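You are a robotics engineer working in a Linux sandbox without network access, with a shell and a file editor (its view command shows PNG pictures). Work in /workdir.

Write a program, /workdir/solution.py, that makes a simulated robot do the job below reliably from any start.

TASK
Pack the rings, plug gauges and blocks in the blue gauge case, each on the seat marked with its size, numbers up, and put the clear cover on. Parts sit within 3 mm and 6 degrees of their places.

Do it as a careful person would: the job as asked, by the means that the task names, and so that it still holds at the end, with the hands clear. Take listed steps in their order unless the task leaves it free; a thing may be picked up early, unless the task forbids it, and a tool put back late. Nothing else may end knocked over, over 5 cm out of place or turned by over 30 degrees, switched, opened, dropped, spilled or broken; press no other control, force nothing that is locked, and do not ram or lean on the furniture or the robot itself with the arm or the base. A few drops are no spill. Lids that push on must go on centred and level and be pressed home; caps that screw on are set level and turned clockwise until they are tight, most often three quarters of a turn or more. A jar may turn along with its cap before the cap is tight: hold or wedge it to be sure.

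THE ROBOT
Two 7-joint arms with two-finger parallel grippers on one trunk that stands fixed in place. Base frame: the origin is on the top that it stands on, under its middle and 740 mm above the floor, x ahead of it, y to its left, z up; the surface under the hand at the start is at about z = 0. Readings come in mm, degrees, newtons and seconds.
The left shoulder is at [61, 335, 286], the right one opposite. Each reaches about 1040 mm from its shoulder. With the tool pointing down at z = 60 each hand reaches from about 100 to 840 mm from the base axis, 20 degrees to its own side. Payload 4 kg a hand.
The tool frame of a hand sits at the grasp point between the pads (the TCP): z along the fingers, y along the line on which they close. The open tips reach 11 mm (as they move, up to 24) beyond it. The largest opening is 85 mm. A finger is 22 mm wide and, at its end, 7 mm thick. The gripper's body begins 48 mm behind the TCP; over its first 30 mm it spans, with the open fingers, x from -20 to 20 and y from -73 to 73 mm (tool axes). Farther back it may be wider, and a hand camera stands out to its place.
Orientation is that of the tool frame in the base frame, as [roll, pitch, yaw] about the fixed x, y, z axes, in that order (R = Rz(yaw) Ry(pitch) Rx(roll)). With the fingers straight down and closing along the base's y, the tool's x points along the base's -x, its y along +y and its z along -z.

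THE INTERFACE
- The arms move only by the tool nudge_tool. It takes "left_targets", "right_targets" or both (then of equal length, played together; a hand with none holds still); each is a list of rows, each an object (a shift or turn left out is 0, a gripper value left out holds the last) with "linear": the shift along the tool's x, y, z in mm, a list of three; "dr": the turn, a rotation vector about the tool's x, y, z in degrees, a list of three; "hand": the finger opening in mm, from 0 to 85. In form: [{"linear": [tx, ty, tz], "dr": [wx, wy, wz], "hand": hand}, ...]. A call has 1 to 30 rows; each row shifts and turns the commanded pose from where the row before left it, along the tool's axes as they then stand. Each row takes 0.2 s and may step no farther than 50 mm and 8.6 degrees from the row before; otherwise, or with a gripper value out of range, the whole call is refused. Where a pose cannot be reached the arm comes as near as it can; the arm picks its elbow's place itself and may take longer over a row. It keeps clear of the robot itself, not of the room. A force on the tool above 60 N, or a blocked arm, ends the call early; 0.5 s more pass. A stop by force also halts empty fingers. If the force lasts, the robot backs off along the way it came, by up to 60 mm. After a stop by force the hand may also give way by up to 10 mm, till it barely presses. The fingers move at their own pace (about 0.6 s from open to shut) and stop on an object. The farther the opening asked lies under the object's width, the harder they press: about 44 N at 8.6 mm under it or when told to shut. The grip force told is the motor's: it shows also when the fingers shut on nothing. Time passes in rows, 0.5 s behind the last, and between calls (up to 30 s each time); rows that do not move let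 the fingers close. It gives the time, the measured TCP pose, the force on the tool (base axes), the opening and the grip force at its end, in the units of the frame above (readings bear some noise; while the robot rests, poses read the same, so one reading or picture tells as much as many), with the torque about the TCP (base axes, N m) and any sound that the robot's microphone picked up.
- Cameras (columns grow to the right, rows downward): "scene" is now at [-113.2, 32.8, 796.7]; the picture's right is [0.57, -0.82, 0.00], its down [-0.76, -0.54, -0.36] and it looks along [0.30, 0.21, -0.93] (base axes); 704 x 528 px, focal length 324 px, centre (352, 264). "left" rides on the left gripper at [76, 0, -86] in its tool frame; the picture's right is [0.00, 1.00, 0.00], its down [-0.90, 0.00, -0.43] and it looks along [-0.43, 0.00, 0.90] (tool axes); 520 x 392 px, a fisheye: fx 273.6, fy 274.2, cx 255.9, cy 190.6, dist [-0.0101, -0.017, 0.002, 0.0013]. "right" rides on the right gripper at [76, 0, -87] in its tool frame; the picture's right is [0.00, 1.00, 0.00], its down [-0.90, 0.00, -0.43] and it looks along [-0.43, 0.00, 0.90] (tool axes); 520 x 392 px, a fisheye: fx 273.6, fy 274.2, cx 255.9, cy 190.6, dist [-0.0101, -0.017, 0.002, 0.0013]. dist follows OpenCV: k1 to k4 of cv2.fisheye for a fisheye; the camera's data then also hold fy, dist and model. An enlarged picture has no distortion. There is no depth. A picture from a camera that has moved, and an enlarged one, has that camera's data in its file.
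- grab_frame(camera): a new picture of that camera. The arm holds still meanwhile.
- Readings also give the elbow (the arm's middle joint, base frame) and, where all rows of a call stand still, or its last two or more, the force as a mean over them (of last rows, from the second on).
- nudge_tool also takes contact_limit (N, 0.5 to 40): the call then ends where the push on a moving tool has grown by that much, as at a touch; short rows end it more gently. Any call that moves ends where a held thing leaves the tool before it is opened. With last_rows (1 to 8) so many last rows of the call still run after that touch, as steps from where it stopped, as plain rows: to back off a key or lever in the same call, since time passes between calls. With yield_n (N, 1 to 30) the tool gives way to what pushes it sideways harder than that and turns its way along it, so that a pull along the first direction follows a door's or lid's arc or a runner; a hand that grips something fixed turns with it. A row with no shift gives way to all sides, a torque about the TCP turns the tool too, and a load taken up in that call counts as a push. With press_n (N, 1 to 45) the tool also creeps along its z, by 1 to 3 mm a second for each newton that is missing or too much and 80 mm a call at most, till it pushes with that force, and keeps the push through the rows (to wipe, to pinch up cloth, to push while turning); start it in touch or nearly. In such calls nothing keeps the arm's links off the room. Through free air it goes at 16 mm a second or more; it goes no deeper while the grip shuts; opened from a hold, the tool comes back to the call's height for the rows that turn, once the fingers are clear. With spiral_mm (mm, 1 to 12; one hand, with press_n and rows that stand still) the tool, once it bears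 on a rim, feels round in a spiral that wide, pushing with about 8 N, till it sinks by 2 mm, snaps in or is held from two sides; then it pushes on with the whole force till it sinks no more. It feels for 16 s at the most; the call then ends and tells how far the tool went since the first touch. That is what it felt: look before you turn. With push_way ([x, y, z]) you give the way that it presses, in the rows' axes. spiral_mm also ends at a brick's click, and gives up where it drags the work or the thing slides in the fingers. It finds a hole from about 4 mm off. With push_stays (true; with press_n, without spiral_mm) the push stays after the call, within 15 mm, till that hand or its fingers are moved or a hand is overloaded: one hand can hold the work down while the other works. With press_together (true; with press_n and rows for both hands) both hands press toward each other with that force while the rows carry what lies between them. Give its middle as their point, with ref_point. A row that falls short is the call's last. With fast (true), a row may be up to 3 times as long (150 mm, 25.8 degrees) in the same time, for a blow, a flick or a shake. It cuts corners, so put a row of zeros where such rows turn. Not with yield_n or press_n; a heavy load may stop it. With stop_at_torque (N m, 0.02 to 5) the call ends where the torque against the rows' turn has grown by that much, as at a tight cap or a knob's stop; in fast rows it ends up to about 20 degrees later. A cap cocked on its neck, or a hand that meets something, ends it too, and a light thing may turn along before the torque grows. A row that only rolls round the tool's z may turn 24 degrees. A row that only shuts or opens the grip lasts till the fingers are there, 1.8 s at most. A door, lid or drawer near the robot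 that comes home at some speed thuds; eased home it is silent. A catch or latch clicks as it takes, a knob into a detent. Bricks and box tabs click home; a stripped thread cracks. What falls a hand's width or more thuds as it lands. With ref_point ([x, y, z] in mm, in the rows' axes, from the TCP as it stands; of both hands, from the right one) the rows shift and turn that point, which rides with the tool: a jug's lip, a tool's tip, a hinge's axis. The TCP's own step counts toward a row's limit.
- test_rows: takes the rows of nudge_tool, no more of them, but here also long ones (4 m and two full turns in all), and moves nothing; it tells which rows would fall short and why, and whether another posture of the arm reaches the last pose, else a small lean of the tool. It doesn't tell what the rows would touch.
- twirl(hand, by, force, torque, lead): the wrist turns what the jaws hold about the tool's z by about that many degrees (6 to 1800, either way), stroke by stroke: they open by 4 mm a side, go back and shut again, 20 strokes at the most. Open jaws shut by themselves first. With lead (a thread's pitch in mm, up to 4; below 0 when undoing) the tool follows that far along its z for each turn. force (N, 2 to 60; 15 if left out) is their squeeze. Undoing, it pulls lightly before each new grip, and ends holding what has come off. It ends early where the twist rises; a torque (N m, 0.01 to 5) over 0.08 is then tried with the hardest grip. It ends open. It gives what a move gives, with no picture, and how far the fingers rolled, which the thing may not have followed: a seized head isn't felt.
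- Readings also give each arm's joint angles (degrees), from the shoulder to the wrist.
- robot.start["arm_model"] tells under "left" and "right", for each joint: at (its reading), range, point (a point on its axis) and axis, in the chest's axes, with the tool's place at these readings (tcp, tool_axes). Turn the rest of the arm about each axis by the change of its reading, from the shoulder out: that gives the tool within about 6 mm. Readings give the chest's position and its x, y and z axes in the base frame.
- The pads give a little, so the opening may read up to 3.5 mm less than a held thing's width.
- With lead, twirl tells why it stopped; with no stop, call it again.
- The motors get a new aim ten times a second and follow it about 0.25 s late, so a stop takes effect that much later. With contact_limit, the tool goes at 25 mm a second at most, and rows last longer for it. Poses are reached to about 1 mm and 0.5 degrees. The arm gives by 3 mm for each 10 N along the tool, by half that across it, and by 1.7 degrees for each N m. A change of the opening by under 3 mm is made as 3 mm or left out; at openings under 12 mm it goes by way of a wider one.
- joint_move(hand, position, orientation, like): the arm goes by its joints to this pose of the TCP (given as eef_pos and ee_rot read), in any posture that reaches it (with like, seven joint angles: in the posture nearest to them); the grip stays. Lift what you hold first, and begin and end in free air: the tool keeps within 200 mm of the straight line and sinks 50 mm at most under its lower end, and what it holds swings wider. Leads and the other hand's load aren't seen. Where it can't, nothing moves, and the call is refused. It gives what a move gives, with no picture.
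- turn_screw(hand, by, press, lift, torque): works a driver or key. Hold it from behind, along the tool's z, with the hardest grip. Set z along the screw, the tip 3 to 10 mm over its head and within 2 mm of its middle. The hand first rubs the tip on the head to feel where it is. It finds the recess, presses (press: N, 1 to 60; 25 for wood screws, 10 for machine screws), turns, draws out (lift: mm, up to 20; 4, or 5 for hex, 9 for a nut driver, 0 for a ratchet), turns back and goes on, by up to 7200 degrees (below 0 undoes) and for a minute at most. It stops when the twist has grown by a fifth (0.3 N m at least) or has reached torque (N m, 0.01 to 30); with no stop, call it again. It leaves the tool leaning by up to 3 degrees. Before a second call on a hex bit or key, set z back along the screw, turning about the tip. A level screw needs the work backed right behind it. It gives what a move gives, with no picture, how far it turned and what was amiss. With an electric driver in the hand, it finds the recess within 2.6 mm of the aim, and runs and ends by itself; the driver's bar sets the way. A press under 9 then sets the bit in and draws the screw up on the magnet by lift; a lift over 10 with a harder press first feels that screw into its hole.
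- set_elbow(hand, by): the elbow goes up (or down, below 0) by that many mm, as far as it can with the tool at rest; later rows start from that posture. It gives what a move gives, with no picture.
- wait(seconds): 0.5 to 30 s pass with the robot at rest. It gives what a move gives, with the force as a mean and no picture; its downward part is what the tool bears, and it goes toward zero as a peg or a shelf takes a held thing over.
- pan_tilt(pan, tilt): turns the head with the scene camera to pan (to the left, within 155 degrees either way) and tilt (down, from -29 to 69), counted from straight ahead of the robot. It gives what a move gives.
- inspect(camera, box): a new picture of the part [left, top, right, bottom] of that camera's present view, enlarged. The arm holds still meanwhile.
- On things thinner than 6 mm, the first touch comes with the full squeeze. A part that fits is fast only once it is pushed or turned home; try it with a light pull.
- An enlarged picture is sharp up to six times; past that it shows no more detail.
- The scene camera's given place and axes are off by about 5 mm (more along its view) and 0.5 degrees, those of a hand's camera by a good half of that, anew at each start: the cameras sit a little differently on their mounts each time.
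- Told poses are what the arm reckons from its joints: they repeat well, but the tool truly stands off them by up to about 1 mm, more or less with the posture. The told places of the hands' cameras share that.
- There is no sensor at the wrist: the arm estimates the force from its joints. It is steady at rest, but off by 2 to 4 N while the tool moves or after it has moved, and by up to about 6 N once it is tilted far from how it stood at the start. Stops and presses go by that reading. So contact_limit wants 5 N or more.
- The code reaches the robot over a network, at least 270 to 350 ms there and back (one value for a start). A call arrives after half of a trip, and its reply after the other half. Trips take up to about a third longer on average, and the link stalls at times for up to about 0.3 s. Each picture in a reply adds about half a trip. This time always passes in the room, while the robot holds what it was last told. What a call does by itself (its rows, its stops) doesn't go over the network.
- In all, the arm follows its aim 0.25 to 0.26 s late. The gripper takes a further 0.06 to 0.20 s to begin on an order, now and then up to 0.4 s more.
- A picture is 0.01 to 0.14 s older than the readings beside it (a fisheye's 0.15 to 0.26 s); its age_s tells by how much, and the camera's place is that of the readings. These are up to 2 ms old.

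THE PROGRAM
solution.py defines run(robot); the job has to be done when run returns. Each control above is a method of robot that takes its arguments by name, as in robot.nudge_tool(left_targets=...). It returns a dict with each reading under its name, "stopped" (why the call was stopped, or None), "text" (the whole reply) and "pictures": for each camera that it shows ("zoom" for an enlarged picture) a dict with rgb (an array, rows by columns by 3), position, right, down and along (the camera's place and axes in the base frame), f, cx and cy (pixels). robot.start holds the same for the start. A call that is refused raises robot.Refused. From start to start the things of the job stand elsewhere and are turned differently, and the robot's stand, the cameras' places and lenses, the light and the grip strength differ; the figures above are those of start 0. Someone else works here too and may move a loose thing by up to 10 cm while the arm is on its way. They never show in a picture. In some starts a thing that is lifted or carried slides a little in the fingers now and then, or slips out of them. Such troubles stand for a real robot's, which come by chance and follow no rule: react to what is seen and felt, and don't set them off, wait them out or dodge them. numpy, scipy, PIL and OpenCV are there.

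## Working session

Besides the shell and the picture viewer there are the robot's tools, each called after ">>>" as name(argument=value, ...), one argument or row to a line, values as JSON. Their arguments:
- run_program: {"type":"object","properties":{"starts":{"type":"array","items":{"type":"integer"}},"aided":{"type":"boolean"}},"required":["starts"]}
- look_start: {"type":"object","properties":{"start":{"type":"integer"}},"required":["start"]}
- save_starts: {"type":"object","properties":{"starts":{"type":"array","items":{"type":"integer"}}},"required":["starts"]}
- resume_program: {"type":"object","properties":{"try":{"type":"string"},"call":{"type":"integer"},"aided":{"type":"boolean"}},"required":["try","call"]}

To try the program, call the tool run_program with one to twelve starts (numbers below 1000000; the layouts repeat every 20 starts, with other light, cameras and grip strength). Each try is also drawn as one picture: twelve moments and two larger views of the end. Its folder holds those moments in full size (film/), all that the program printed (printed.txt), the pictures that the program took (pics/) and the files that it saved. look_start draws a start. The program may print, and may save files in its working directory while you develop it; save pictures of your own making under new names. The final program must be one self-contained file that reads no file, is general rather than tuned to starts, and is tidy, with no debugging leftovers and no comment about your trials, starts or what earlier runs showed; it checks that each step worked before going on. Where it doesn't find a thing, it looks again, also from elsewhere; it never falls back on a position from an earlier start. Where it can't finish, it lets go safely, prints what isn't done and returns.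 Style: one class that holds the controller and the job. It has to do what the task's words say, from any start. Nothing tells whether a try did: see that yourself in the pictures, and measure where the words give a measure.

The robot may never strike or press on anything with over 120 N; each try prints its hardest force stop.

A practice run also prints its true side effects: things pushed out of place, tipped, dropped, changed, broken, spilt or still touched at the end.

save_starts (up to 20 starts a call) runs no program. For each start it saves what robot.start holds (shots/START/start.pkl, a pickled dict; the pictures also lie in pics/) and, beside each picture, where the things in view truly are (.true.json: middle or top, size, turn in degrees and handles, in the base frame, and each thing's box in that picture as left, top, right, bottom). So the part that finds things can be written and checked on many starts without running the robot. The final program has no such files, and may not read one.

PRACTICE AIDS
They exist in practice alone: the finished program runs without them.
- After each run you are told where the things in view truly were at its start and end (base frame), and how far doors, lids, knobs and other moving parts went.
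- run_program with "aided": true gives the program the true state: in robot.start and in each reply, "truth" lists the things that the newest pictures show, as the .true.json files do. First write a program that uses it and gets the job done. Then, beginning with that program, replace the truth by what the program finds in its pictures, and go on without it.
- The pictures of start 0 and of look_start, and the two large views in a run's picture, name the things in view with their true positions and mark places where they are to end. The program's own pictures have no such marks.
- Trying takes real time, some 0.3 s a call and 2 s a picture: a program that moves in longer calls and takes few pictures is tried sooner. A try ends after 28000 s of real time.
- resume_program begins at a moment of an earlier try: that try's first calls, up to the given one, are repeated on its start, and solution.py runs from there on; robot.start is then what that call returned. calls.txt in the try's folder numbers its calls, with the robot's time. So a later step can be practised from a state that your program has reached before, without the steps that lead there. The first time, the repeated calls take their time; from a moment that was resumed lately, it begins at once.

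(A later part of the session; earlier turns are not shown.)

```bash
cd /workdir && sed -n 461,930p src/p5_job.py
```

```text
                for middles in ([point], self.hiding_places(thing)) if views and len(middles))
        found = next((t for t in fits if t and t.score > 0.6), None)
        if found is None:
            self.dismissed.append(thing)
            return
        if abs(bottom_of(found)) < 3:
            found.pose[2, 3] -= bottom_of(found)
        if thing.state == "suspect" and found.size is None and norm(middle_of(found) - middle_of(thing)) < 4:
            found.size = thing.size
        found.doubt, found.setbacks = 1.5, thing.setbacks
        self.current = found
        self.things = [t for t in self.things if t.kind != found.kind or norm(middle_of(t) - middle_of(found)) > 14] + [found]
        if found.kind in ("ring", "block"):
            self.find_number(found)
        if found.kind == "cover" or found.size in self.free_sizes(found.kind):
            offsets = [apart(found.pose, seat) for seat in likenesses(found.kind, self.seat_of(found))]
            if lean(found.pose) < 1 and any(distance < 2.5 and angle < 8 for distance, angle in offsets):
                found.state = "packed"

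    # ------------------------------------------------------------ planning

    def seat_of(self, thing):
        if thing.kind == "cover":
            return self.case().pose @ shift(z=BASE_TOP)
        sizes = self.free_sizes(thing.kind)
        return self.case().pose @ shift(*SEATS[thing.kind, thing.size if thing.size in sizes else sizes[0]])

    def free_spots(self, thing, attitude):
        """Poses in that attitude for the thing at two clear places on the table that both arms reach with ease."""
        x, y = np.meshgrid(np.arange(220, 580, 20), np.arange(-300, 301, 20))
        spots, obstacles = np.c_[x.ravel(), y.ravel(), np.full(x.size, 10.0)], self.obstacles(thing)
        room = clearance(spots, obstacles, 190 if thing.kind == "cover" else 100)
        merit = room - 0.08 * norm(spots[:, :2] - [390, 0], axis=1)
        first = spots[merit.argmax()]
        second = spots[np.where(norm(spots - first, axis=1) > 120, merit, -np.inf).argmax()]
        poses = np.array([shift(*spot[:2]) @ turn(z=yaw) @ attitude for spot in (first, second) for yaw in range(0, 360, 15)])
        gaps = clearance(apply(poses, skin_of(thing)), obstacles, 15).min(1)
        poses = poses[gaps == gaps.max()]
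        return poses if lean(attitude) < 1 else self.handiest(thing, poses)

    def handiest(self, thing, poses):
        """Those of the poses from which the thing is easiest to take again and turn further toward upright."""
        lying = changed(thing, pose=poses[0])
        better = [attitude for attitude in attitudes(thing) if lean(attitude) < lean(poses[0]) - 45][-1]
        costs = np.full(len(poses), np.inf)
        for grip in turning_grips(lying, better)[:8]:
            alike = poses @ inv(poses[0]) @ grip.poses[0]
            for total, _, _ in self.pick_options(thing, changed(grip, poses=alike)).values():
                costs = np.minimum(costs, grip.cost + total)
        return poses[costs <= costs.min() + 3]

    def effort(self, hand, joints):
        """A small cost for the time that it takes to get that arm into these postures."""
        return abs(joints - self.joints(hand)).max(1) / 250 + 1.5 * (self.hand not in (None, hand)) + (hand not in self.mounts)

    def reach_cost(self, hand, ways, obstacles):
        costs, joints = arm_cost(self.arms[hand], ways, obstacles)
        for other, pose in self.barred:
            if other == hand:
                alike = norm(rotation_vector(inv(pose) @ ways[:, 0]), axis=1) < 12
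                costs[alike & (norm(ways[:, 0, :3, 3] - pose[:3, 3], axis=1) < 20)] = np.inf
        return costs, joints

    def pick_options(self, thing, grip):
        """For each hand: the cost of each way to take the thing with this grip, with the joints and the opening."""
        obstacles = self.obstacles(thing)
        if thing.state == "measured":  # it may lie against other things, and the cover over the packed parts
            others = [t for t in self.things if t is not thing and (thing.kind, t.state) != ("cover", "packed")]
            obstacles = TRUNK + placed(np.eye(4), shapes(others), -2)
        ways = (grip.poses @ grip.pose)[:, None] @ np.array([shift(z=-d) for d in (0, 20, CLOSE_BY, 90, STAND_OFF)])
        openings = grip.width + np.array([18, 9])
        costs = np.array([hand_cost(ways, opening, obstacles, [TABLE]) for opening in openings]) + [[0], [0.7]]
        lifts = shift(z=lift_of(thing)) @ ways[:, :4] @ inv(grip.pose)
        gaps = clearance(apply(lifts, skin_of(thing)), obstacles, 15).min((1, 2))
        resting = clearance(apply(thing.pose, skin_of(thing)), obstacles, 15).min()
        common = costs.min(0) + np.where(gaps < min(4, resting - 1), np.inf, 0)
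        options = {}
        for hand in HANDS if np.isfinite(common).any() else ():
            reach, joints = self.reach_cost(hand, ways, obstacles)
            there = np.array([self.is_near(hand, pose) for pose in ways[:, -1]])
            total = common + reach + np.where(there, 0, 0.8 + self.effort(hand, joints))
            if np.isfinite(total).any():
                options[hand] = total, joints, openings[costs.argmin(0)]
        return options

    def place_options(self, thing, goals, grip_pose, width, hand):
        """The cost of setting the thing down in each of these poses with that hand, and its joints at the hover."""
        obstacles, ground = self.obstacles(thing), [TABLE]
        if bottom_of(changed(thing, pose=goals[0])) > 5:
            case = shapes([self.case()], 0)
            posts = [s for s in case[2:] if norm((s.pose - goals[0])[:2, 3]) > 5]
            obstacles, ground = self.obstacles(thing, self.case()) + posts, ground + case[:2]
        ways = np.array([shift(z=height) for height in (0, 20, 45, HOVER)]) @ (goals @ grip_pose)[:, None]
        reach, joints = self.reach_cost(hand, ways, obstacles)
        return hand_cost(ways, width + 10, obstacles, ground) + reach, joints

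    def best_plan(self, thing, grips, goals, limit):
        """The cheapest way to bring the thing to one of the goals, with grips that cost no more than the limit."""
        plans = []
        for grip in grips:
            if grip.cost > min([plan.cost for plan in plans], default=limit) or len(plans) > 15:
                break
            if clearance(apply(grip.pose, self.cargo(grip.width + 9)), solids_of(thing.kind, thing.size), 10).min() < 2:
                continue
            for hand, (costs, joints, openings) in self.pick_options(thing, grip).items():
                end_costs, end_joints = self.place_options(thing, goals, grip.pose, grip.width, hand)
                totals = grip.cost + costs[:, None] + end_costs + abs(joints[:, None, 6] - end_joints[:, 6]) / 400
                pick, place = np.unravel_index(totals.argmin(), totals.shape)
                if np.isfinite(totals.min()):
                    plans.append(Record(cost=totals.min(), hand=hand, grip=grip, pose=grip.poses[pick], joints=joints[pick],
                                        opening=openings[pick], goal=goals[place]))
        return min(plans, key=lambda plan: plan.cost, default=None)

    def courses(self, thing):
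        """Grips for the thing and poses to bring it to, the most useful first, each with whether these are its seat."""
        if stands_on_table(thing) if thing.kind == "cover" else lean(thing.pose) < 1:
            yield seating_grips(thing), likenesses(thing.kind, self.seat_of(thing)), True
        if thing.kind == "cover" or lean(thing.pose) < 1:
            yield seating_grips(thing), self.free_spots(thing, np.eye(4)), False
        for attitude in attitudes(thing) if thing.kind in PARTS else ():
            if lean(attitude) < lean(thing.pose) + 45:
                yield turning_grips(thing, attitude), self.free_spots(thing, attitude), False

    def plan(self, thing):
        """How to get the thing to its seat, or else to lie so that this is easier; None if there is no way."""
        for grips, goals, direct in self.courses(thing):
            for _ in range(8):
                plan = self.best_plan(thing, grips, goals, 4 if direct else np.inf)
                if plan is None:
                    break
                plan.direct = direct
                if self.hand not in (None, plan.hand) or all(
                        self.can_reach(plan.hand, pose @ plan.grip.pose, plan.opening) for pose in (plan.pose, plan.goal)):
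                    return plan
        return None

    # ------------------------------------------------------------ taking

    def follow(self, thing, view):
        """The thing as the view shows it, even if it has been moved."""
        before = list(self.things)
        self.take_stock(view)
        if not among(thing, self.things):
            fresh = [t for t in self.all_of(thing.kind, "loose") if not among(t, before)]
            if not fresh:
                raise RuntimeError(f"the {thing.kind} is no longer where it was")
            self.current = thing = min(fresh, key=lambda t: norm(middle_of(t) - middle_of(thing)))
        if settle(self.view_for(thing, view), thing, 6).score < 0.5:
            raise RuntimeError(f"the {thing.kind} does not lie as it seemed to")
        return thing

    def identify(self, thing):
        """Looks at the number of an upright part; tells whether the thing is fit to be taken."""
        if thing.kind == "cover" or lean(thing.pose) > 1:
            return True
        if thing.kind == "plug":
            thing.size = self.read_number(thing)
        elif thing.state == "loose" and not self.shows_number(thing):
            raise RuntimeError(f"the {thing.kind} shows no number on top")
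        sizes = self.free_sizes(thing.kind)
        if thing.kind == "plug" and len(sizes) == 1:
            thing.size = sizes[0]
        return thing.size in sizes

    def line_up(self, thing):
        """Brings a hand to stand off from the thing, checks what and where it is, and gives the plan for it."""
        checked, viewpoints = False, []
        for _ in range(10):
            plan = self.plan(thing)
            if plan is None:
                view = self.good_look(middle_of(thing), 170, viewpoints) if len(viewpoints) < 2 else None
                if view is None:
                    raise RuntimeError(f"no arm can take the {thing.kind} where it is")
                viewpoints.append(self.tool())
                thing, checked = self.follow(thing, view), False
                continue
            if self.hand != plan.hand or plan.hand not in self.mounts:
                self.use(plan.hand)
                if plan.hand not in self.mounts:
                    self.calibrate()
                checked = False
                continue
            tool = plan.pose @ plan.grip.pose
            stand_off = tool @ shift(z=-STAND_OFF)
            if checked and self.is_near(self.hand, stand_off):
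                return thing, plan
            checked = False
            if self.travel(stand_off, plan.joints, plan.opening, [tool]):
                thing = self.follow(thing, self.look())
                checked = self.identify(thing)
            if not checked:
                self.barred.append((self.hand, tool))
        raise RuntimeError(f"could not line up on the {thing.kind}")

    def take(self, thing):
        """Grips and lifts the thing; tells whether it can go straight to its seat."""
        thing, plan = self.line_up(thing)
        thing.pose = plan.pose
        tool = plan.pose @ plan.grip.pose
        self.glide([tool @ shift(z=-STAND_OFF), tool @ shift(z=-CLOSE_BY)], plan.opening)
        seen = settle(self.view_for(thing, self.look()), thing, 6)
        if seen.score < (0.3 if thing.state == "measured" else 0.5) or apart(seen.pose, thing.pose)[0] > 5:
            raise RuntimeError(f"the {thing.kind} has moved")
        if seen.score > 0.5:
            thing.pose = seen.pose
        tool = thing.pose @ plan.grip.pose
        self.glide([tool @ shift(z=8 - CLOSE_BY)])
        if not self.feel(tool, 9):
            raise RuntimeError(f"the fingers met something on their way round the {thing.kind}")
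        self.set_fingers(0)
        if not -4.5 < self.opening() - plan.grip.width < 2:
            raise RuntimeError(f"the fingers did not close on the {thing.kind}")
        self.forget(thing)
        self.load = Record(thing=thing, hand=self.hand, width=plan.grip.width, pose=inv(self.tool()) @ thing.pose)
        self.load.pose[1, 3] = inv(plan.grip.pose)[1, 3]  # the pads have centred it
        lifted = shift(z=lift_of(thing)) @ self.aims[self.hand]
        self.glide([lifted, lifted @ shift(z=-60)], step=25)
        return plan.direct

    # ------------------------------------------------------------ setting down

    def carry(self, goals):
        """Brings the load to hover over one of the goals and gives that one, or None if the arm cannot do it."""
        grip = inv(self.load.pose)
        for _ in range(5):
            costs, joints = self.place_options(self.load.thing, goals, grip, self.load.width, self.hand)
            best = (costs + self.effort(self.hand, joints)).argmin()
            if not np.isfinite(costs[best]):
                break
            tool = goals[best] @ grip
            if self.travel(shift(z=HOVER) @ tool, joints[best], onward=[tool]):
                return goals[best]
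            self.barred.append((self.hand, tool))
        return None

    def check_load(self, view):
        """Finds how the load sits in the fingers now: they give sideways, and it may have slid or swung."""
        tool, view = self.tool(), self.view_for(self.load.thing, view)
        thing, axes = changed(self.load.thing, pose=tool @ self.load.pose), turn(z=heading(tool))
        swing = 1.0 if thing.kind == "cover" else LOCKED
        seen = fit([view], thing, [0.4, 1.5, 0.7, swing, swing, swing], 3, axes)
        for spread in ([0.4, 1.5, 8, swing, swing, swing], [2, 1.5, 4, swing, 6, swing]):
            if seen.score < 0.7:
                other = fit([view], thing, spread, 12, axes)
                seen = other if other.score > max(0.6, seen.score + 0.15) else seen
        if seen.score > 0.4:
            self.load.pose = inv(tool) @ seen.pose
        return seen

    def locate_case(self, view):
        """The case's pose as the view shows it."""
        case = self.case()
        spread = 1 + case.doubt
        seen = fit([self.view_for(case, view)], case, [spread, spread, 0.5, LOCKED, LOCKED, spread / 4], 2 * spread)
        if seen.score < 0.6 and seen.seen > 20:
            case.doubt = 20
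            raise RuntimeError("the case has been moved")
        self.move_case(seen.pose, 0.5)
        return seen.pose

    def aim_at(self, seat):
        """From a new picture: the tool's pose when the load sits at that seat, given in the case's frame."""
        view = self.look()
        self.check_load(view)
        return self.locate_case(view) @ seat @ inv(self.load.pose)

    def insert(self, seat):
        """Lowers the load into the seat that it hovers over; gives its pose there, and whether it slid in freely."""
        kind, seat = self.load.thing.kind, inv(self.case().pose) @ seat
        depth, home = ENGAGEMENT[kind], shift(z=-4 if kind == "cover" else -1.5)
        hover = self.aims[self.hand]
        for attempt in range(5):
            if attempt:
                self.glide([shift(z=(hover - self.aims[self.hand])[2, 3]) @ self.aims[self.hand]], step=25)
            tool = self.aim_at(seat)
            self.glide([shift(z=depth + 30) @ tool], step=25)
            self.glide([shift(z=depth + 5) @ tool], step=13)
            tool = self.aim_at(seat)
            lag = self.aims[self.hand] @ inv(self.tool())
            probe = turn(z=90 * attempt) @ shift(x=0.9 * bool(attempt)) @ turn(z=-90 * attempt)
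            self.play(steps_along(self.aims[self.hand], [probe @ lag @ shift(z=depth + 3) @ tool], 13, 4))
            for force in (10, 20):
                self.feel(shift(z=(home @ tool - self.tool())[2, 3]) @ self.aims[self.hand], force, 3)
                sunk = depth - (self.tool() - tool)[2, 3]
                if sunk > depth - 2:
                    return self.case().pose @ seat, (attempt, force) == (0, 10)
                if sunk < 0.5:
                    break
        raise RuntimeError(f"the {kind} does not go into its seat")

    def let_go(self, pose, state):
        """Opens the fingers round the load, which rests at that pose, and draws the hand up."""
        thing, width, self.load = self.load.thing, self.load.width, None
        thing.pose, thing.state, thing.doubt = pose, state, 1.5
        self.things.append(thing)
        self.set_fingers(width + 10)
        self.glide([shift(z=HOVER) @ self.aims[self.hand]], step=25)
        return thing

    def set_aside(self):
        """Sets the load on a clear place of the table, as nearly upright as the grip allows."""
        thing = self.load.thing
        spots = (self.carry(self.free_spots(thing, attitude)) for attitude in attitudes(thing))
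        spot = next((spot for spot in spots if spot is not None), None)
        if spot is None:
            raise RuntimeError(f"found no place to set the {thing.kind} down")
        if lean(spot) < 1:
            self.check_load(self.look())
        tool = spot @ inv(self.load.pose)
        self.glide([shift(z=15) @ tool], step=25)
        self.feel(shift(z=-3) @ tool, 8, 3)
        self.let_go(spot, "loose" if lean(spot) < 1 else "measured" if thing.kind == "block" else "suspect")

    def hindrance(self, thing):
        """The part next to a thing that no hand has been able to get at, or None."""
        points = apply(thing.pose, skin_of(thing))
        parts = [t for t in self.certain() if t.kind in PARTS and t is not thing and thing.kind in PARTS]
        gaps = [clearance(points, shapes([t], 0)).min() - 0.3 * HEIGHT[t.kind] + 20 * t.setbacks for t in parts]
        if thing.setbacks and min(gaps, default=np.inf) < 35 and self.plan(thing) is None:
            return parts[np.argmin(gaps)]
        return None

    def pack(self, thing):
        """Takes the thing to its seat, or at least makes that easier."""
        neighbour = self.hindrance(thing)
        if neighbour:
            self.current, neighbour.state = neighbour, "measured"
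        direct = self.take(self.current) and not neighbour
        thing = self.load.thing
        seat = self.carry(likenesses(thing.kind, self.seat_of(thing))) if direct else None
        if seat is None:
            self.set_aside()
            return
        seat, freely = self.insert(seat)
        self.let_go(seat, "suspect")
        if thing.kind == "block" and not freely:  # it may have tipped on the pocket's rim, so it is measured first
            return
        if not self.shows_seated(self.look(), thing):
            raise RuntimeError(f"the {thing.kind} does not sit in its seat")
        thing.state, self.barred = "packed", []

    def shows_seated(self, view, thing):
        seen = fit([self.view_for(thing, view)], thing, [3, 3, 0.5, LOCKED, LOCKED, 2], 5)
        return seen.score > 0.5 and apart(seen.pose, thing.pose)[0] < (2.8 if thing.kind == "cover" else 1.7)

    def check_seats(self):
        """Looks into the case from up to three sides, till it has seen each part in its seat; tells whether it has."""
        unsure, viewpoints = self.in_state("packed"), []
        while unsure and len(viewpoints) < 3:
            if not self.vantage(point_of(self.case().pose, z=INSERT_TOP), 170, self.mounts, viewpoints):
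                raise RuntimeError("no hand can look into the case")
            viewpoints.append(self.tool())
            view = self.look()
            self.locate_case(view)
            unsure = [t for t in unsure if not self.shows_seated(view, t)]
        for thing in unsure:
            thing.state = "suspect"
        return not unsure

    # ------------------------------------------------------------ the job

    def to_do(self):
        """The things that are next in line: the parts, and the cover once every seat is filled."""
        def rank(thing):
            if thing.state in UNSURE:
                return thing.setbacks // 4, 0, 0, norm(middle_of(thing)[:2] - self.mishap)
            shoulder = (60, 330 * SIDE.get(self.hand, 0))
            stage = 1 if thing.state == "measured" else 2
            return thing.setbacks // 4, stage, (*PARTS, "cover").index(thing.kind), norm(thing.pose[:2, 3] - shoulder)

        kinds = [kind for kind in PARTS if self.free_sizes(kind)] or ["cover"]
        waiting = [t for t in self.things if t.state in UNSURE or (t.kind in kinds and t.state != "packed")]
        return sorted(waiting if self.all_of("case") else [], key=rank)

    def next_thing(self):
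        """The thing to deal with next, after a search if something has gone missing; None if there is none."""
        missing = self.missing()
        self.things = [t for t in self.things if t.state not in UNSURE or t.kind in missing]
        if not self.in_state(*UNSURE) and (missing - self.not_found or not self.to_do()):
            self.survey()
            self.search()
            if not self.in_state(*UNSURE):
                self.not_found = self.missing()
        return next(iter(self.to_do()), None)

    def recover(self):
        """After a setback: notes where a lost load fell, frees the hand, backs it off and looks again."""
        if self.has_slipped():
            lost, hand, self.load = self.load.thing, self.load.hand, None
            lost.pose, lost.state, lost.doubt = shift(*point_of(self.tool(hand), z=15)[:2]), "suspect", 20
            self.things.append(lost)
            self.mishap = lost.pose[:2, 3]
        if self.hand is None:
            return
        if not self.load:
            self.set_fingers(np.clip(self.opening() + 8, 30, 85))
        aim, height = self.aims[self.hand], self.tool()[2, 3]
        if height < 170:
            self.glide([shift(z=190 - height) @ aim if self.load else aim @ shift(z=height - 190)], step=25)
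        if not self.load:
            self.take_stock(self.look())
        if any(case.doubt >= 20 for case in self.all_of("case")):
            self.survey()
        elif self.current and self.current.setbacks in (2, 4, 6):  # begin afresh from a plain posture
            self.barred = []
            self.park()

    def step(self):
        """Deals with one thing; tells whether there may be more to do."""
        if self.load:
            self.use(self.load.hand)
            self.set_aside()
        self.current = None
        thing = self.current = self.next_thing()
        if thing is None:
            return False
        if thing.state in UNSURE:
            self.pin_down(thing)
        elif thing.kind != "cover" or not stands_on_table(thing) or self.check_seats():
            self.pack(thing)
        return not self.all_of("cover", "packed")

    def withdraw(self):
        """Lowers whatever is still held till it rests, lets go of it and takes the hand away."""
        if self.load and not self.has_slipped():
            self.use(self.load.hand)
            self.feel(shift(z=-self.tool()[2, 3]) @ self.aims[self.hand], 8)
            self.let_go(self.tool() @ self.load.pose, "suspect")
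        self.load = None
        if self.hand:
            self.park()

    def run(self):
        troubled = False
        for _ in range(70):
            try:
                if troubled:
                    self.recover()
                troubled = False
                if not self.step():
                    break
            except (RuntimeError, self.robot.Refused) as setback:
                print(f"Trying again: {setback}.")
                troubled = True
                if self.current and self.current.state != "packed":
                    self.current.state = "suspect"
                    self.current.setbacks += not self.has_slipped()
                    self.mishap = middle_of(self.current)[:2]
        try:
            self.withdraw()
        except (RuntimeError, self.robot.Refused) as setback:
            print(f"The hand stays where it is: {setback}.")
        left = [f"{kind} {size}" for kind in PARTS for size in self.free_sizes(kind)]
        left += [] if self.all_of("cover", "packed") else ["the cover"]
        print("Not done: " + ", ".join(left) if left else "All gauges are packed and the cover is on.")


def run(robot):
    GaugePacker(robot).run()
```

```bash
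cd /workdir && cat dev/tail.py && cat dev/t_ins.py && ls dev && ls tries 2>/dev/null | tail -30
```

```text
# ======================= development logging =======================
import pickle, time, traceback


def brief(pose):
    return f"{np.round(pose[:3, 3], 1).tolist()} r{np.round(rotation_vector(pose), 1).tolist()}"


class Dev(GaugePacker):
    def __init__(self, robot):
        super().__init__(robot)
        self.log, self.truth, self.file = [], [], open("dev.txt", "w")
        JOB[:] = [self]
        self.keep("start", {}, robot.start)

    def say(self, *a):
        print(f"[{len(self.log) - 1} {self.readings['clock']:.0f}s]", *a, file=self.file, flush=True)

    def keep(self, name, args, reply):
        slim = dict(reply)
        slim["pictures"] = {k: {a: b for a, b in p.items() if a != "rgb"} for k, p in (reply.get("pictures") or {}).items()}
        self.log.append((name, args, slim))

    def call(self, name, **a):
        try:
            r = super().call(name, **a)
        except self.robot.Refused as e:
            self.log.append((name, a, str(e)))
            self.say("REFUSED", name, e)
            raise
        self.keep(name, a, r)
        if r.get("truth"):
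            self.truth = r["truth"]
            if self.load and name == "nudge_tool":
                self.watch()
        if r.get("stopped"):
            self.say("  stopped:", r["stopped"][8:70], np.round(self.tool()[:3, 3], 1))
        if name == "test_rows" and "every row" not in r["text"]:
            self.say("  test:", r["text"][:230].replace("\n", " "))
        if name == "joint_move":
            self.say("  joint_move", np.round(a["like"]), np.round(self.joints()))
        if "sound" in r.get("text", "").lower() or "thud" in r.get("text", ""):
            self.say("  SOUND", [l for l in r["text"].split("\n") if "ound" in l or "thud" in l])
        return r

    def watch(self):
        t = self.nearest(self.load.thing, self.tool() @ self.load.pose)
        if t:
            now = np.r_[apply(inv(self.tool()), [t["centre"]])[0], t["tilt"]]
            old = getattr(self.load, "true", now)
            if norm(now[:3] - old[:3]) > 2.2 or abs(now[3] - old[3]) > 2:
                self.say("  TRUE SLIDE", np.round(now - old, 1), "w", self.opening(), t["centre"], t["tilt"], t["yaw"], "tool", np.round(self.tool()[:3, 3]))
                old = now
            self.load.true = old

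    def nearest(self, thing, pose):
        name = {"ring": "setting ring", "plug": "plug gauge", "block": "length block", "cover": "dust cover", "case": "gauge case"}[thing.kind]
        mid = point_of(pose, z={"case": 24}.get(thing.kind) or HEIGHT[thing.kind] / 2)
        return min((t for t in self.truth if t["name"] == name), key=lambda t: norm(t["centre"] - mid), default=None)

    def true_of(self, thing, pose):
        name = {"ring": "setting ring", "plug": "plug gauge", "block": "length block", "cover": "dust cover", "case": "gauge case"}[thing.kind]
        mid = point_of(pose, z={"case": 24}.get(thing.kind) or HEIGHT[thing.kind] / 2)
        c = [t for t in self.truth if t["name"] == name]
        if not c:
            return ""
        t = min(c, key=lambda t: norm(t["centre"] - mid))
        return f"TRUE-EST {np.round(t['centre'] - mid, 1).tolist()} tilt {t['tilt']} (est {lean(pose):.1f})" + (
            f" dyaw {(t['yaw'] - heading(pose) + 90) % 180 - 90:.1f}" if thing.kind in ("block", "cover", "case") else "")

    def list(self):
        return " ".join(f"{t.kind[:2]}{t.size or ''}{dict(loose='', glimpsed='?', suspect='!', measured='=')[t.state]}({t.pose[0, 3]:.0f},{t.pose[1, 3]:.0f}{',%.0f' % t.pose[2, 3] if abs(t.pose[2, 3]) > 1 else ''}{' lean%.0f' % lean(t.pose) if lean(t.pose) > 1 else ''})" for t in self.things if t.state != "packed")

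    def survey(self):
        super().survey(); self.say("survey", self.list())

    def search(self):
        n = len(self.log); super().search()
        if len(self.log) > n: self.say("search", self.list())

    def pin_down(self, thing):
        self.say("== PIN", thing.kind, thing.size, thing.state, np.round(middle_of(thing)))
        super().pin_down(thing)
        t = self.current
        self.say("  PINNED " + (f"{t.kind} {t.size} {t.state} s{t.score:.2f} n{t.seen} {np.round(t.pose[:3, 3])} {self.true_of(t, t.pose)}" if t is not thing else "dismissed; " + self.list()))

    def shows_number(self, thing):
        r = super().shows_number(thing)
        if not r or thing.state != "loose": self.say("  number", r, f"lean {lean(thing.pose):.0f}")
        return r

    def set_aside(self):
        t = self.load.thing
        super().set_aside(); self.look()
        self.say("  ASIDE", t.state, np.round(t.pose[:3, 3]), self.true_of(t, t.pose))

    def routes(self, goal, joints, opening, raised):
        if raised: self.say("  raised", raised)
        return super().routes(goal, joints, opening, raised)

    def calibrate(self):
        super().calibrate(); self.say("calibrated", self.hand, brief(self.mounts[self.hand]), "case", brief(self.case().pose), list(self.numbers))

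    def line_up(self, thing):
        self.say("==", thing.kind, thing.size, thing.state, np.round(thing.pose[:3, 3]))
        thing, p = super().line_up(thing)
        self.say(f"lined up {thing.kind} {thing.size} {p.hand} tilt {180 - lean(p.pose @ p.grip.pose):.0f}>{180 - lean(p.goal @ p.grip.pose):.0f} w{p.grip.width} to {lean(p.goal):.0f} cost {p.cost:.1f} direct {p.direct}", np.round(thing.pose[:3, 3], 1), self.true_of(thing, thing.pose), np.round(self.joints()))
        return thing, p

    def read_number(self, plug):
        r = super().read_number(plug); self.say("  read", r); return r

    def plan(self, thing):
        r = super().plan(thing)
        if r is None: self.say("  NO PLAN", thing.kind, thing.doubt)
        return r

    def check_load(self, view):
        old = self.load.pose.copy()
        r = super().check_load(view)
        now = inv(self.tool()) @ r.pose
        self.say(f"  held s{r.score:.2f} n{r.seen} w{self.opening():.1f} d", np.round((now - old)[:3, 3], 1), np.round(rotation_vector(now @ inv(old)), 1), self.true_of(r, r.pose))
        return r

    def insert(self, seat):
        r, freely = super().insert(seat)
        self.say("  inserted; foot-seat", np.round((self.tool() @ self.load.pose)[:3, 3] - r[:3, 3], 1), "seat shift", np.round(r[:3, 3] - seat[:3, 3], 1), "F", self.readings[self.hand + "_wrist_force"])
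        if not freely: self.say("  PUSHED")
        return r, freely

    def pack(self, thing):
        super().pack(thing)
        t = self.things[-1]
        if t.state == "packed": self.say("  done", t.kind, t.size, self.true_of(t, t.pose))

    def step(self):
        try:
            return super().step()
        except RuntimeError as e:
            self.say("SETBACK", e); raise

    def recover(self):
        super().recover(); self.say("recovered", self.list())
        self.count = getattr(self, "count", 0) + 1
        if self.count >= MOST_SETBACKS: raise ValueError("too many setbacks")


MOST_SETBACKS = 14
plain_fit = fit


def fit(views, thing, *a, **k):
    import sys
    r = plain_fit(views, thing, *a, **k)
    f = sys._getframe(1)
    who = f.f_code.co_name if f.f_code.co_name != "settle" else f.f_back.f_code.co_name
    if who in ("locate_case", "shows_seated", "take", "follow") and JOB:
        JOB[0].say(f"  fit {who} {r.kind} s{r.score:.2f} n{r.seen} labels {(r.marks[0][:, 6] > 1).sum() // 2} moved", brief(inv(thing.pose) @ r.pose))
    return r


JOB = []
plain_ink = inkiness


def inkiness(view, thing):
    r = plain_ink(view, thing)
    JOB[0].say(f"  fit ink {thing.kind} {r:.2f}")
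    return r


plain_lies = however_it_lies


def however_it_lies(views, *a):
    r = plain_lies(views, *a)
    JOB[0].say(f"  lies s{r.score:.2f} n{r.seen} lean {lean(r.pose):.0f} bottom {bottom_of(r):.1f}" if r else "  lies none")
    return r


def run(robot):
    job, t0 = KLASS(robot), time.time()
    try:
        job.run()
    except Exception:
        job.say(traceback.format_exc()); print(traceback.format_exc()[-150:])
    job.say(f"end; real {time.time() - t0:.0f}s cpu {time.process_time():.0f}s")
    pickle.dump(job.log, open("log.pkl", "wb"))


KLASS = Dev
import sys,glob,pickle,re,numpy as np
from scipy.spatial.transform import Rotation as R
SEATS={("block",40):(-55,15),("block",55):(45,15),("plug",12):(-78,68),("plug",14):(-26,68),("plug",17):(26,68),("plug",20):(78,68),("ring",20):(-74.1,-45),("ring",25):(-5.3,-45),("ring",30):(68.6,-45)}
N={"ring":"setting ring","plug":"plug gauge","block":"length block"}
rows=[]
for d in sorted(sum((glob.glob(f'/workdir/runs/{r}_start*') for r in sys.argv[1].split(',')),[])):
    log=pickle.load(open(d+'/log.pkl','rb')); txt=open(d+'/dev.txt').read().split('\n')
    case=None; cur=None
    for l in txt:
        m=re.match(r'\[(\d+) \d+s\] lined up (\w+) (\w+) (\w+) tilt (\d+)\S* (?:w(\d+))?',l)
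        if m: cur=dict(kind=m[2],size=m[3],hand=m[4],tilt=int(m[5]),w=m[6],aims=[])
        m=re.match(r'\[(\d+) \d+s\]   held',l)
        if m and cur: cur['aims'].append(int(m[1]))
        m=re.match(r'\[(\d+) \d+s\]   inserted; foot-seat \[(.*?)\].*F \[(.*)\]',l)
        if m and cur['kind'] in N and cur['size']!='None':
            i=cur['aims'][1]+1; r=log[i][2]; h=cur['hand']
            cases=[t for j in range(i+1) if isinstance(log[j][2],dict) for t in log[j][2].get('truth',[]) if t['name']=='gauge case']
            if not cases: continue
            c=cases[-1]; p=np.array(r[h+'_eef_pos'])
            t=min((t for t in r['truth'] if t['name']==N[cur['kind']]),key=lambda t:np.linalg.norm(p-t['centre']),default=None)
            if t is None or np.linalg.norm(p-t['centre'])>50: continue
            C=R.from_euler('z',c['yaw'],degrees=True).as_matrix()
            e=C.T@(np.array(t['centre'])-c['centre']); e=e[:2]-SEATS[cur['kind'],int(cur['size'])]
            T=R.from_euler('xyz',r[h+'_ee_rot'],degrees=True).as_matrix(); y=T[:2,1]/np.linalg.norm(T[:2,1]); x=np.array([y[1],-y[0]]); x*=np.sign(x@T[:2,0])
            w=C[:2,:2]@e
            rows.append(dict(run=d[-7:],**cur,e=e,t=np.array([w@x,w@y]),dyaw=(t['yaw']-c['yaw']+90)%180-90,fs=float(m[2].split()[2]),F=float(m[3].split(',')[2])))
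for key in SEATS:
    rs=[r for r in rows if (r['kind'],int(r['size']))==key]; e=np.array([r['e'] for r in rs]); t=np.array([r['t'] for r in rs]); fs=np.array([r['fs'] for r in rs])
    print(key,len(rs),'case frame',e.mean(0).round(2),e.std(0).round(2),'tool frame',t.mean(0).round(2),t.std(0).round(2),'foot',np.percentile(fs,[0,50,90,100]).round(1),'F',np.percentile([r['F'] for r in rs],[0,50,100]))
for r in rows:
    if r['kind']=='block' and len(sys.argv)>2: print(r['run'],r['size'],r['hand'][0],r['tilt'],r['w'],'aims',len(r['aims']),r['e'].round(1),r['t'].round(1),r['dyaw'],r['fs'],r['F'])
base.py
build.sh
cal.pkl
calib0.py
calib1.py
calib2.py
calls.py
cam.py
casemed.npy
col.py
collect.py
dg.sh
dh.sh
ed.py
ends.py
exp_drop.py
fits.py
lib.py
mont.py
pic.py
replay.py
samples.py
side.py
side2.py
slides.py
t_aim.py
t_big.py
t_cov.py
t_exec.py
t_glim.py
t_held.py
t_hold.py
t_ik.py
t_ins.py
t_lab.py
t_lab2.py
t_lab3.py
t_lead.py
t_odd.py
t_plan.py
t_rescue.py
t_scene.py
t_sight.py
tail.py
v_glim.py
```

```bash
cd /workdir && python3 dev/t_ins.py 018 v; python3 dev/t_ins.py 019 v; cat dev/t_held.py | head -60; cat dev/t_aim.py | head -70
```

```text
('block', 40) 12 case frame [0.   0.58] [0.71 0.76] tool frame [-0.33 -0.09] [0.85 0.76] foot [-0.8 -0.   0.1  0.3] F [-3.6   2.65  5.8 ]
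('block', 55) 12 case frame [0.58 0.08] [0.76 0.49] tool frame [0.33 0.  ] [0.75 0.71] foot [-1.5  0.   0.5  1.9] F [-2.6   2.55 11.8 ]
('plug', 12) 12 case frame [-0.33  0.42] [0.62 0.49] tool frame [0.1 0. ] [0.83 0.46] foot [-0.7 -0.4 -0.   0.1] F [0.4  2.45 5.  ]
('plug', 14) 12 case frame [-0.08  0.33] [0.64 0.47] tool frame [-0.15 -0.05] [0.72 0.46] foot [-0.9 -0.2  0.2  0.7] F [0.9 3.  5.8]
('plug', 17) 12 case frame [0.33 0.5 ] [0.47 0.5 ] tool frame [-0.29 -0.04] [0.72 0.48] foot [-0.7 -0.3  0.   0.1] F [-1.8   1.75  5.2 ]
('plug', 20) 12 case frame [0.5  0.42] [0.5  0.64] tool frame [-0.2   0.11] [0.69 0.74] foot [-0.9 -0.2  0.2  0.7] F [-0.5   1.75  5.  ]
('ring', 20) 12 case frame [-0.32 -0.58] [0.64 0.49] tool frame [ 0.26 -0.19] [0.7  0.71] foot [-0.8 -0.4 -0.   1.9] F [-0.7   2.35  6.6 ]
('ring', 25) 12 case frame [ 0.13 -0.25] [0.69 0.6 ] tool frame [ 0.12 -0.06] [0.69 0.64] foot [-0.8 -0.3 -0.   0.6] F [-1.6   1.45  4.3 ]
('ring', 30) 12 case frame [ 0.65 -0.42] [0.6  0.49] tool frame [ 0.66 -0.2 ] [0.65 0.53] foot [-0.7 -0.4 -0.1  0.2] F [-1.6   1.05  3.1 ]
start40 55 r 0 20 aims 2 [0. 0.] [-0. -0.] 0.0 -0.1 -0.2
start40 40 r 15 40 aims 4 [-0.  2.] [-2. -0.] 0.0 0.0 2.1
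start41 40 l 15 40 aims 2 [ 0. -0.] [ 0. -0.] 0.0 -0.4 5.8
start41 55 l 15 20 aims 2 [0. 0.] [-0.  0.] 0.0 0.2 4.4
start42 55 l 15 55 aims 2 [0. 0.] [-0.  0.] 0.0 -0.0 4.3
start42 40 l 0 20 aims 2 [ 1. -0.] [-1. -0.] 0.0 0.3 2.1
start43 55 r 0 20 aims 2 [0. 0.] [ 0. -0.] 0.0 -1.1 -1.3
start43 40 r 0 20 aims 2 [-1. -0.] [-1.  0.] 0.0 0.0 2.7
start44 40 l 15 20 aims 2 [0. 0.] [ 0. -0.] 0.0 0.1 3.7
start44 55 l 0 20 aims 2 [ 1. -0.] [ 1. -0.] 0.0 -0.1 0.7
start45 40 r 0 20 aims 2 [1. 1.] [ 1. -1.] 0.0 -0.8 3.3
start45 55 r 0 20 aims 6 [1. 0.] [1. 0.] 1.0 1.9 11.8
start46 55 r 0 20 aims 2 [1. 0.] [1. 0.] 1.0 0.0 3.8
start46 40 r 0 40 aims 2 [0. 1.] [-1. -0.] 1.0 -0.0 3.0
start47 40 l 0 20 aims 2 [0. 0.] [-0. -0.] -1.0 0.1 2.6
start47 55 l 0 20 aims 2 [ 1. -0.] [1. 0.] 0.0 0.2 -0.7
start48 55 r 15 55 aims 8 [2. 1.] [1. 2.] 0.0 -1.5 2.8
start48 40 r 0 20 aims 2 [ 1. -0.] [ 1. -0.] 0.0 -0.7 2.0
start49 55 r 0 20 aims 6 [1. 1.] [ 1. -1.] 0.0 -0.7 2.3
start49 40 r 15 20 aims 2 [-1.  1.] [-1. -1.] 0.0 -0.2 4.2
start50 55 r 0 20 aims 2 [-1. -0.] [-1.  0.] 0.0 0.4 3.2
start50 40 r 0 40 aims 2 [-1.  0.] [ 0. -1.] 0.0 -0.0 -3.6
start51 40 r 0 20 aims 2 [0. 2.] [-0.  2.] 0.0 -0.2 1.5
start51 55 r 0 20 aims 2 [ 1. -1.] [-1. -1.] 0.0 0.5 -2.6
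('block', 40) 8 case frame [ 0.   -0.13] [0.5 0.6] tool frame [0.25 0.38] [0.43 0.48] foot [-0.4  0.4  0.7  0.8] F [-1.7  2.2  7.7]
('block', 55) 7 case frame [-0.71 -0.14] [0.88 0.64] tool frame [ 0.86 -0.28] [0.64 0.7 ] foot [-0.1  0.2  1.2  1.9] F [-0.5  1.5 10.3]
('plug', 12) 8 case frame [-0.38 -0.  ] [0.7 0.5] tool frame [ 0.37 -0.04] [0.7 0.5] foot [-0.2  0.6  0.7  0.9] F [1.2  3.65 7.2 ]
('plug', 14) 8 case frame [-1.    0.38] [0.5 0.7] tool frame [0.48 0.34] [0.92 0.83] foot [-0.5  0.5  1.   1.1] F [1.7  4.65 6.5 ]
('plug', 17) 8 case frame [-0.   -0.12] [0.5 0.6] tool frame [0.17 0.03] [0.32 0.7 ] foot [-0.1  0.4  0.9  1. ] F [1.2  4.25 5.7 ]
('plug', 20) 8 case frame [0.37 0.25] [0.48 0.66] tool frame [0.17 0.12] [0.56 0.72] foot [0.1 0.5 0.8 0.9] F [-2.3   2.75  6.3 ]
('ring', 20) 8 case frame [-0.65 -0.5 ] [0.43 0.71] tool frame [0.62 0.48] [0.68 0.53] foot [-0.2  0.6  1.5  1.7] F [-0.1   2.85  3.9 ]
('ring', 25) 8 case frame [-0.07 -0.25] [0.99 0.66] tool frame [0.98 0.36] [0.41 0.48] foot [0.2 0.6 0.7 0.9] F [0.9 3.  4.8]
('ring', 30) 8 case frame [ 0.15 -1.12] [0.66 0.6 ] tool frame [1.19 0.26] [0.64 0.43] foot [0.3 0.6 0.8 0.9] F [-0.4  2.   3.7]
start12 40 r 0 20 aims 2 [ 0. -0.] [-0.  0.] 0.0 0.3 0.9
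start12 55 r 0 20 aims 2 [0. 0.] [-0. -0.] -1.0 0.0 0.1
start21 40 l 0 20 aims 2 [-1. -0.] [1. 0.] 0.0 0.7 4.2
start21 55 l 15 20 aims 2 [-1.  0.] [1. 0.] 0.0 0.2 -0.5
start23 40 l 0 20 aims 2 [ 0. -0.] [-0.  0.] 0.0 0.5 4.5
start23 55 l 15 55 aims 2 [ 0. -1.] [1. 0.] 0.0 0.8 1.2
start26 55 r 0 55 aims 6 [ 0. -1.] [1. 0.] 0.0 -0.1 1.5
start26 40 r 0 20 aims 6 [ 1. -1.] [1. 1.] 0.0 -0.4 -1.7
start29 55 r 0 20 aims 2 [0. 0.] [-0. -0.] 0.0 -0.1 1.7
start29 40 r 0 20 aims 2 [ 0. -1.] [0. 1.] 0.0 0.3 2.8
start34 40 r 0 20 aims 2 [0. 0.] [-0. -0.] 0.0 0.4 1.6
start37 40 r 0 20 aims 2 [0. 1.] [0. 1.] 0.0 0.8 7.7
start37 55 r 30 55 aims 8 [-2.  1.] [ 1. -2.] 1.0 0.5 5.5
start38 40 r 0 20 aims 2 [ 0. -0.] [0. 0.] 0.0 0.5 0.4
start38 55 r 30 20 aims 2 [-2.  0.] [2. 0.] 0.0 1.9 10.3
"""cache the views of held()/take/insert/pack fits of a run, then refit with the current source"""
import sys,os,copy; from replay import *
import numpy as np
def cache(run):
    f=f'/tmp/fits_{run}.pkl'
    if os.path.exists(f): return pickle.load(open(f,'rb'))
    try: G,job,fits,log=replay(run,None,True)
    except ValueError: raise
    out=[]
    for i,views,thing,res,a,who in fits:
        if 'explain' in who or 'genexpr' in who: continue
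        v=copy.copy(views[0]); v.tones={}; v.rgb=v.rgb.astype(np.float16); out.append((i,v,copy.deepcopy(thing),a,who,res.score))
    pickle.dump(out,open(f,'wb')); return out
if __name__=='__main__':
    from lib import *
    import lib
    imgs=[]
    for run in sys.argv[1].split(','):
        last=None
        for i,v,thing,a,who,old in cache(run):
            if thing.kind!=sys.argv[2] or sys.argv[3] not in who or i==last: continue
            last=i; v.rgb=v.rgb.astype(np.float32); v.lookalikes=getattr(v,"lookalikes",[])
            if len(sys.argv)>4: a=(eval(sys.argv[4]),)+tuple(a[1:])
            r=fit([v],thing,*a); ax=a[2] if len(a)>2 else np.eye(4); d=inv(ax)@r.pose; d0=inv(ax)@thing.pose
            print(run,i,who,f'{thing.size} s{old:.2f}->{r.score:.2f} n{r.seen} foot',np.round((d-d0)[:3,3],1),np.round(rotation_vector(d@inv(d0)),1))
            s=np.ptp(silhouette(v,r),axis=0).max()*1.35; imgs.append(show(vars(lib),v,r,260/s,s))
    if imgs: sheet(imgs[:18],cols=6,size=260)
"""cache the job's state at each aim_at of a run; evaluate the current source's aim against the truth"""
import sys,os,copy; from replay import *
import numpy as np
def cache(run):
    f=f'/tmp/aim_{run}.pkl'
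    if os.path.exists(f): return pickle.load(open(f,'rb'))
    os.chdir('/tmp'); G,r,log=load(run,True); out=[]; P=G['GaugePacker']; aim,look=P.aim_at,P.look; last=[]
    def lk(self,*a,**k):
        v=look(self,*a,**k); last[:]=[v]; return v
    def aim_at(self,seat,*a):
        st=copy.deepcopy({k:getattr(self,k) for k in('things','load','hand','mounts','lenses','arms','aims')}); st['readings']={k:v for k,v in self.readings.items() if k!='pictures'}
        try: return aim(self,seat,*a)
        finally:
            v=copy.copy(last[0]); v.tones={}; v.rgb=v.rgb.astype(np.float16); out.append((r.i,st,v,seat,self.truth))
    P.aim_at,P.look=aim_at,lk
    try: G['Dev'](r).run()
    except (End,ValueError): pass
    pickle.dump(out,open(f,'wb')); return out
if __name__=='__main__':
    from lib import *
    import lib
    rows=[]; imgs=[]; want=sys.argv[2] if len(sys.argv)>2 else None
    for run in sys.argv[1].split(','):
        prev=None
        for i,st,v,seat,truth in cache(run):
            g=GaugePacker.__new__(GaugePacker); vars(g).update(st); v.rgb=v.rgb.astype(np.float32); g.look=lambda *a,**k:v
            kind=g.load.thing.kind; key=(kind,g.load.thing.size); low=(g.tool()@g.load.pose)[2,3]<seat[2,3]+45
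            if prev and prev[0]==key and low: g.load=prev[1]
            fits=[]; f0=lib.fit
            def spy(views,*a,**k): r=f0(views,*a,**k); fits.append((views[0],r)); return r
            lib.fit=spy; before=g.load.pose.copy(); tool=g.aim_at(seat); lib.fit=f0; prev=(key,g.load)
            T=truth_things(truth); cs=[t for t in T if t.kind=='case']
            mid=point_of(g.tool()@g.load.pose,z=HEIGHT[kind]/2)
            tr=min((t for t in truth if KIND.get(t['name'])==kind),key=lambda t:norm(t['centre']-mid))
            if not cs or tr['tilt']>1: continue
            e_part=tr['centre']-mid; e_seat=(cs[0].pose@seat-tool@g.load.pose)[:3,3]
            R=turn(z=heading(g.tool()))[:3,:3]; e=(e_part-e_seat)@R
            tilt=lean(g.tool()@g.load.pose)
            if low: rows.append((kind,run,*e,fits[0][1].score,tilt))
            if want==kind:
                print(run,i,key,'low' if low else 'top',f'tilt{180-lean(g.tool()):.0f} err',np.round(e,1),'part',np.round(e_part@R,1),' '.join(f's{f.score:.2f}n{f.seen}' for _,f in fits),'d',np.round((g.load.pose-before)[:3,3],1),f'lean {tilt:.1f}')
                if low: s=np.ptp(silhouette(*fits[-2]),axis=0).max()*1.35; imgs.append(show(vars(lib),*fits[-2],260/s,s))
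    for k in ('block','plug','ring','cover'):
        a=np.array([r[2:] for r in rows if r[0]==k]); print(k,len(a),'mean',a[:,:3].mean(0).round(2),'sd',a[:,:3].std(0).round(2),'max',norm(a[:,:2],axis=1).max().round(1),'score',np.percentile(a[:,3],[0,10,50]).round(2),'lean max',a[:,4].max().round(1))
    for run in sys.argv[1].split(','):
        a=np.array([r[2:5] for r in rows if r[1]==run]); print(run,a.mean(0).round(2),a.std(0).round(2))
    if imgs: sheet(imgs[:18],cols=6,size=260)
```

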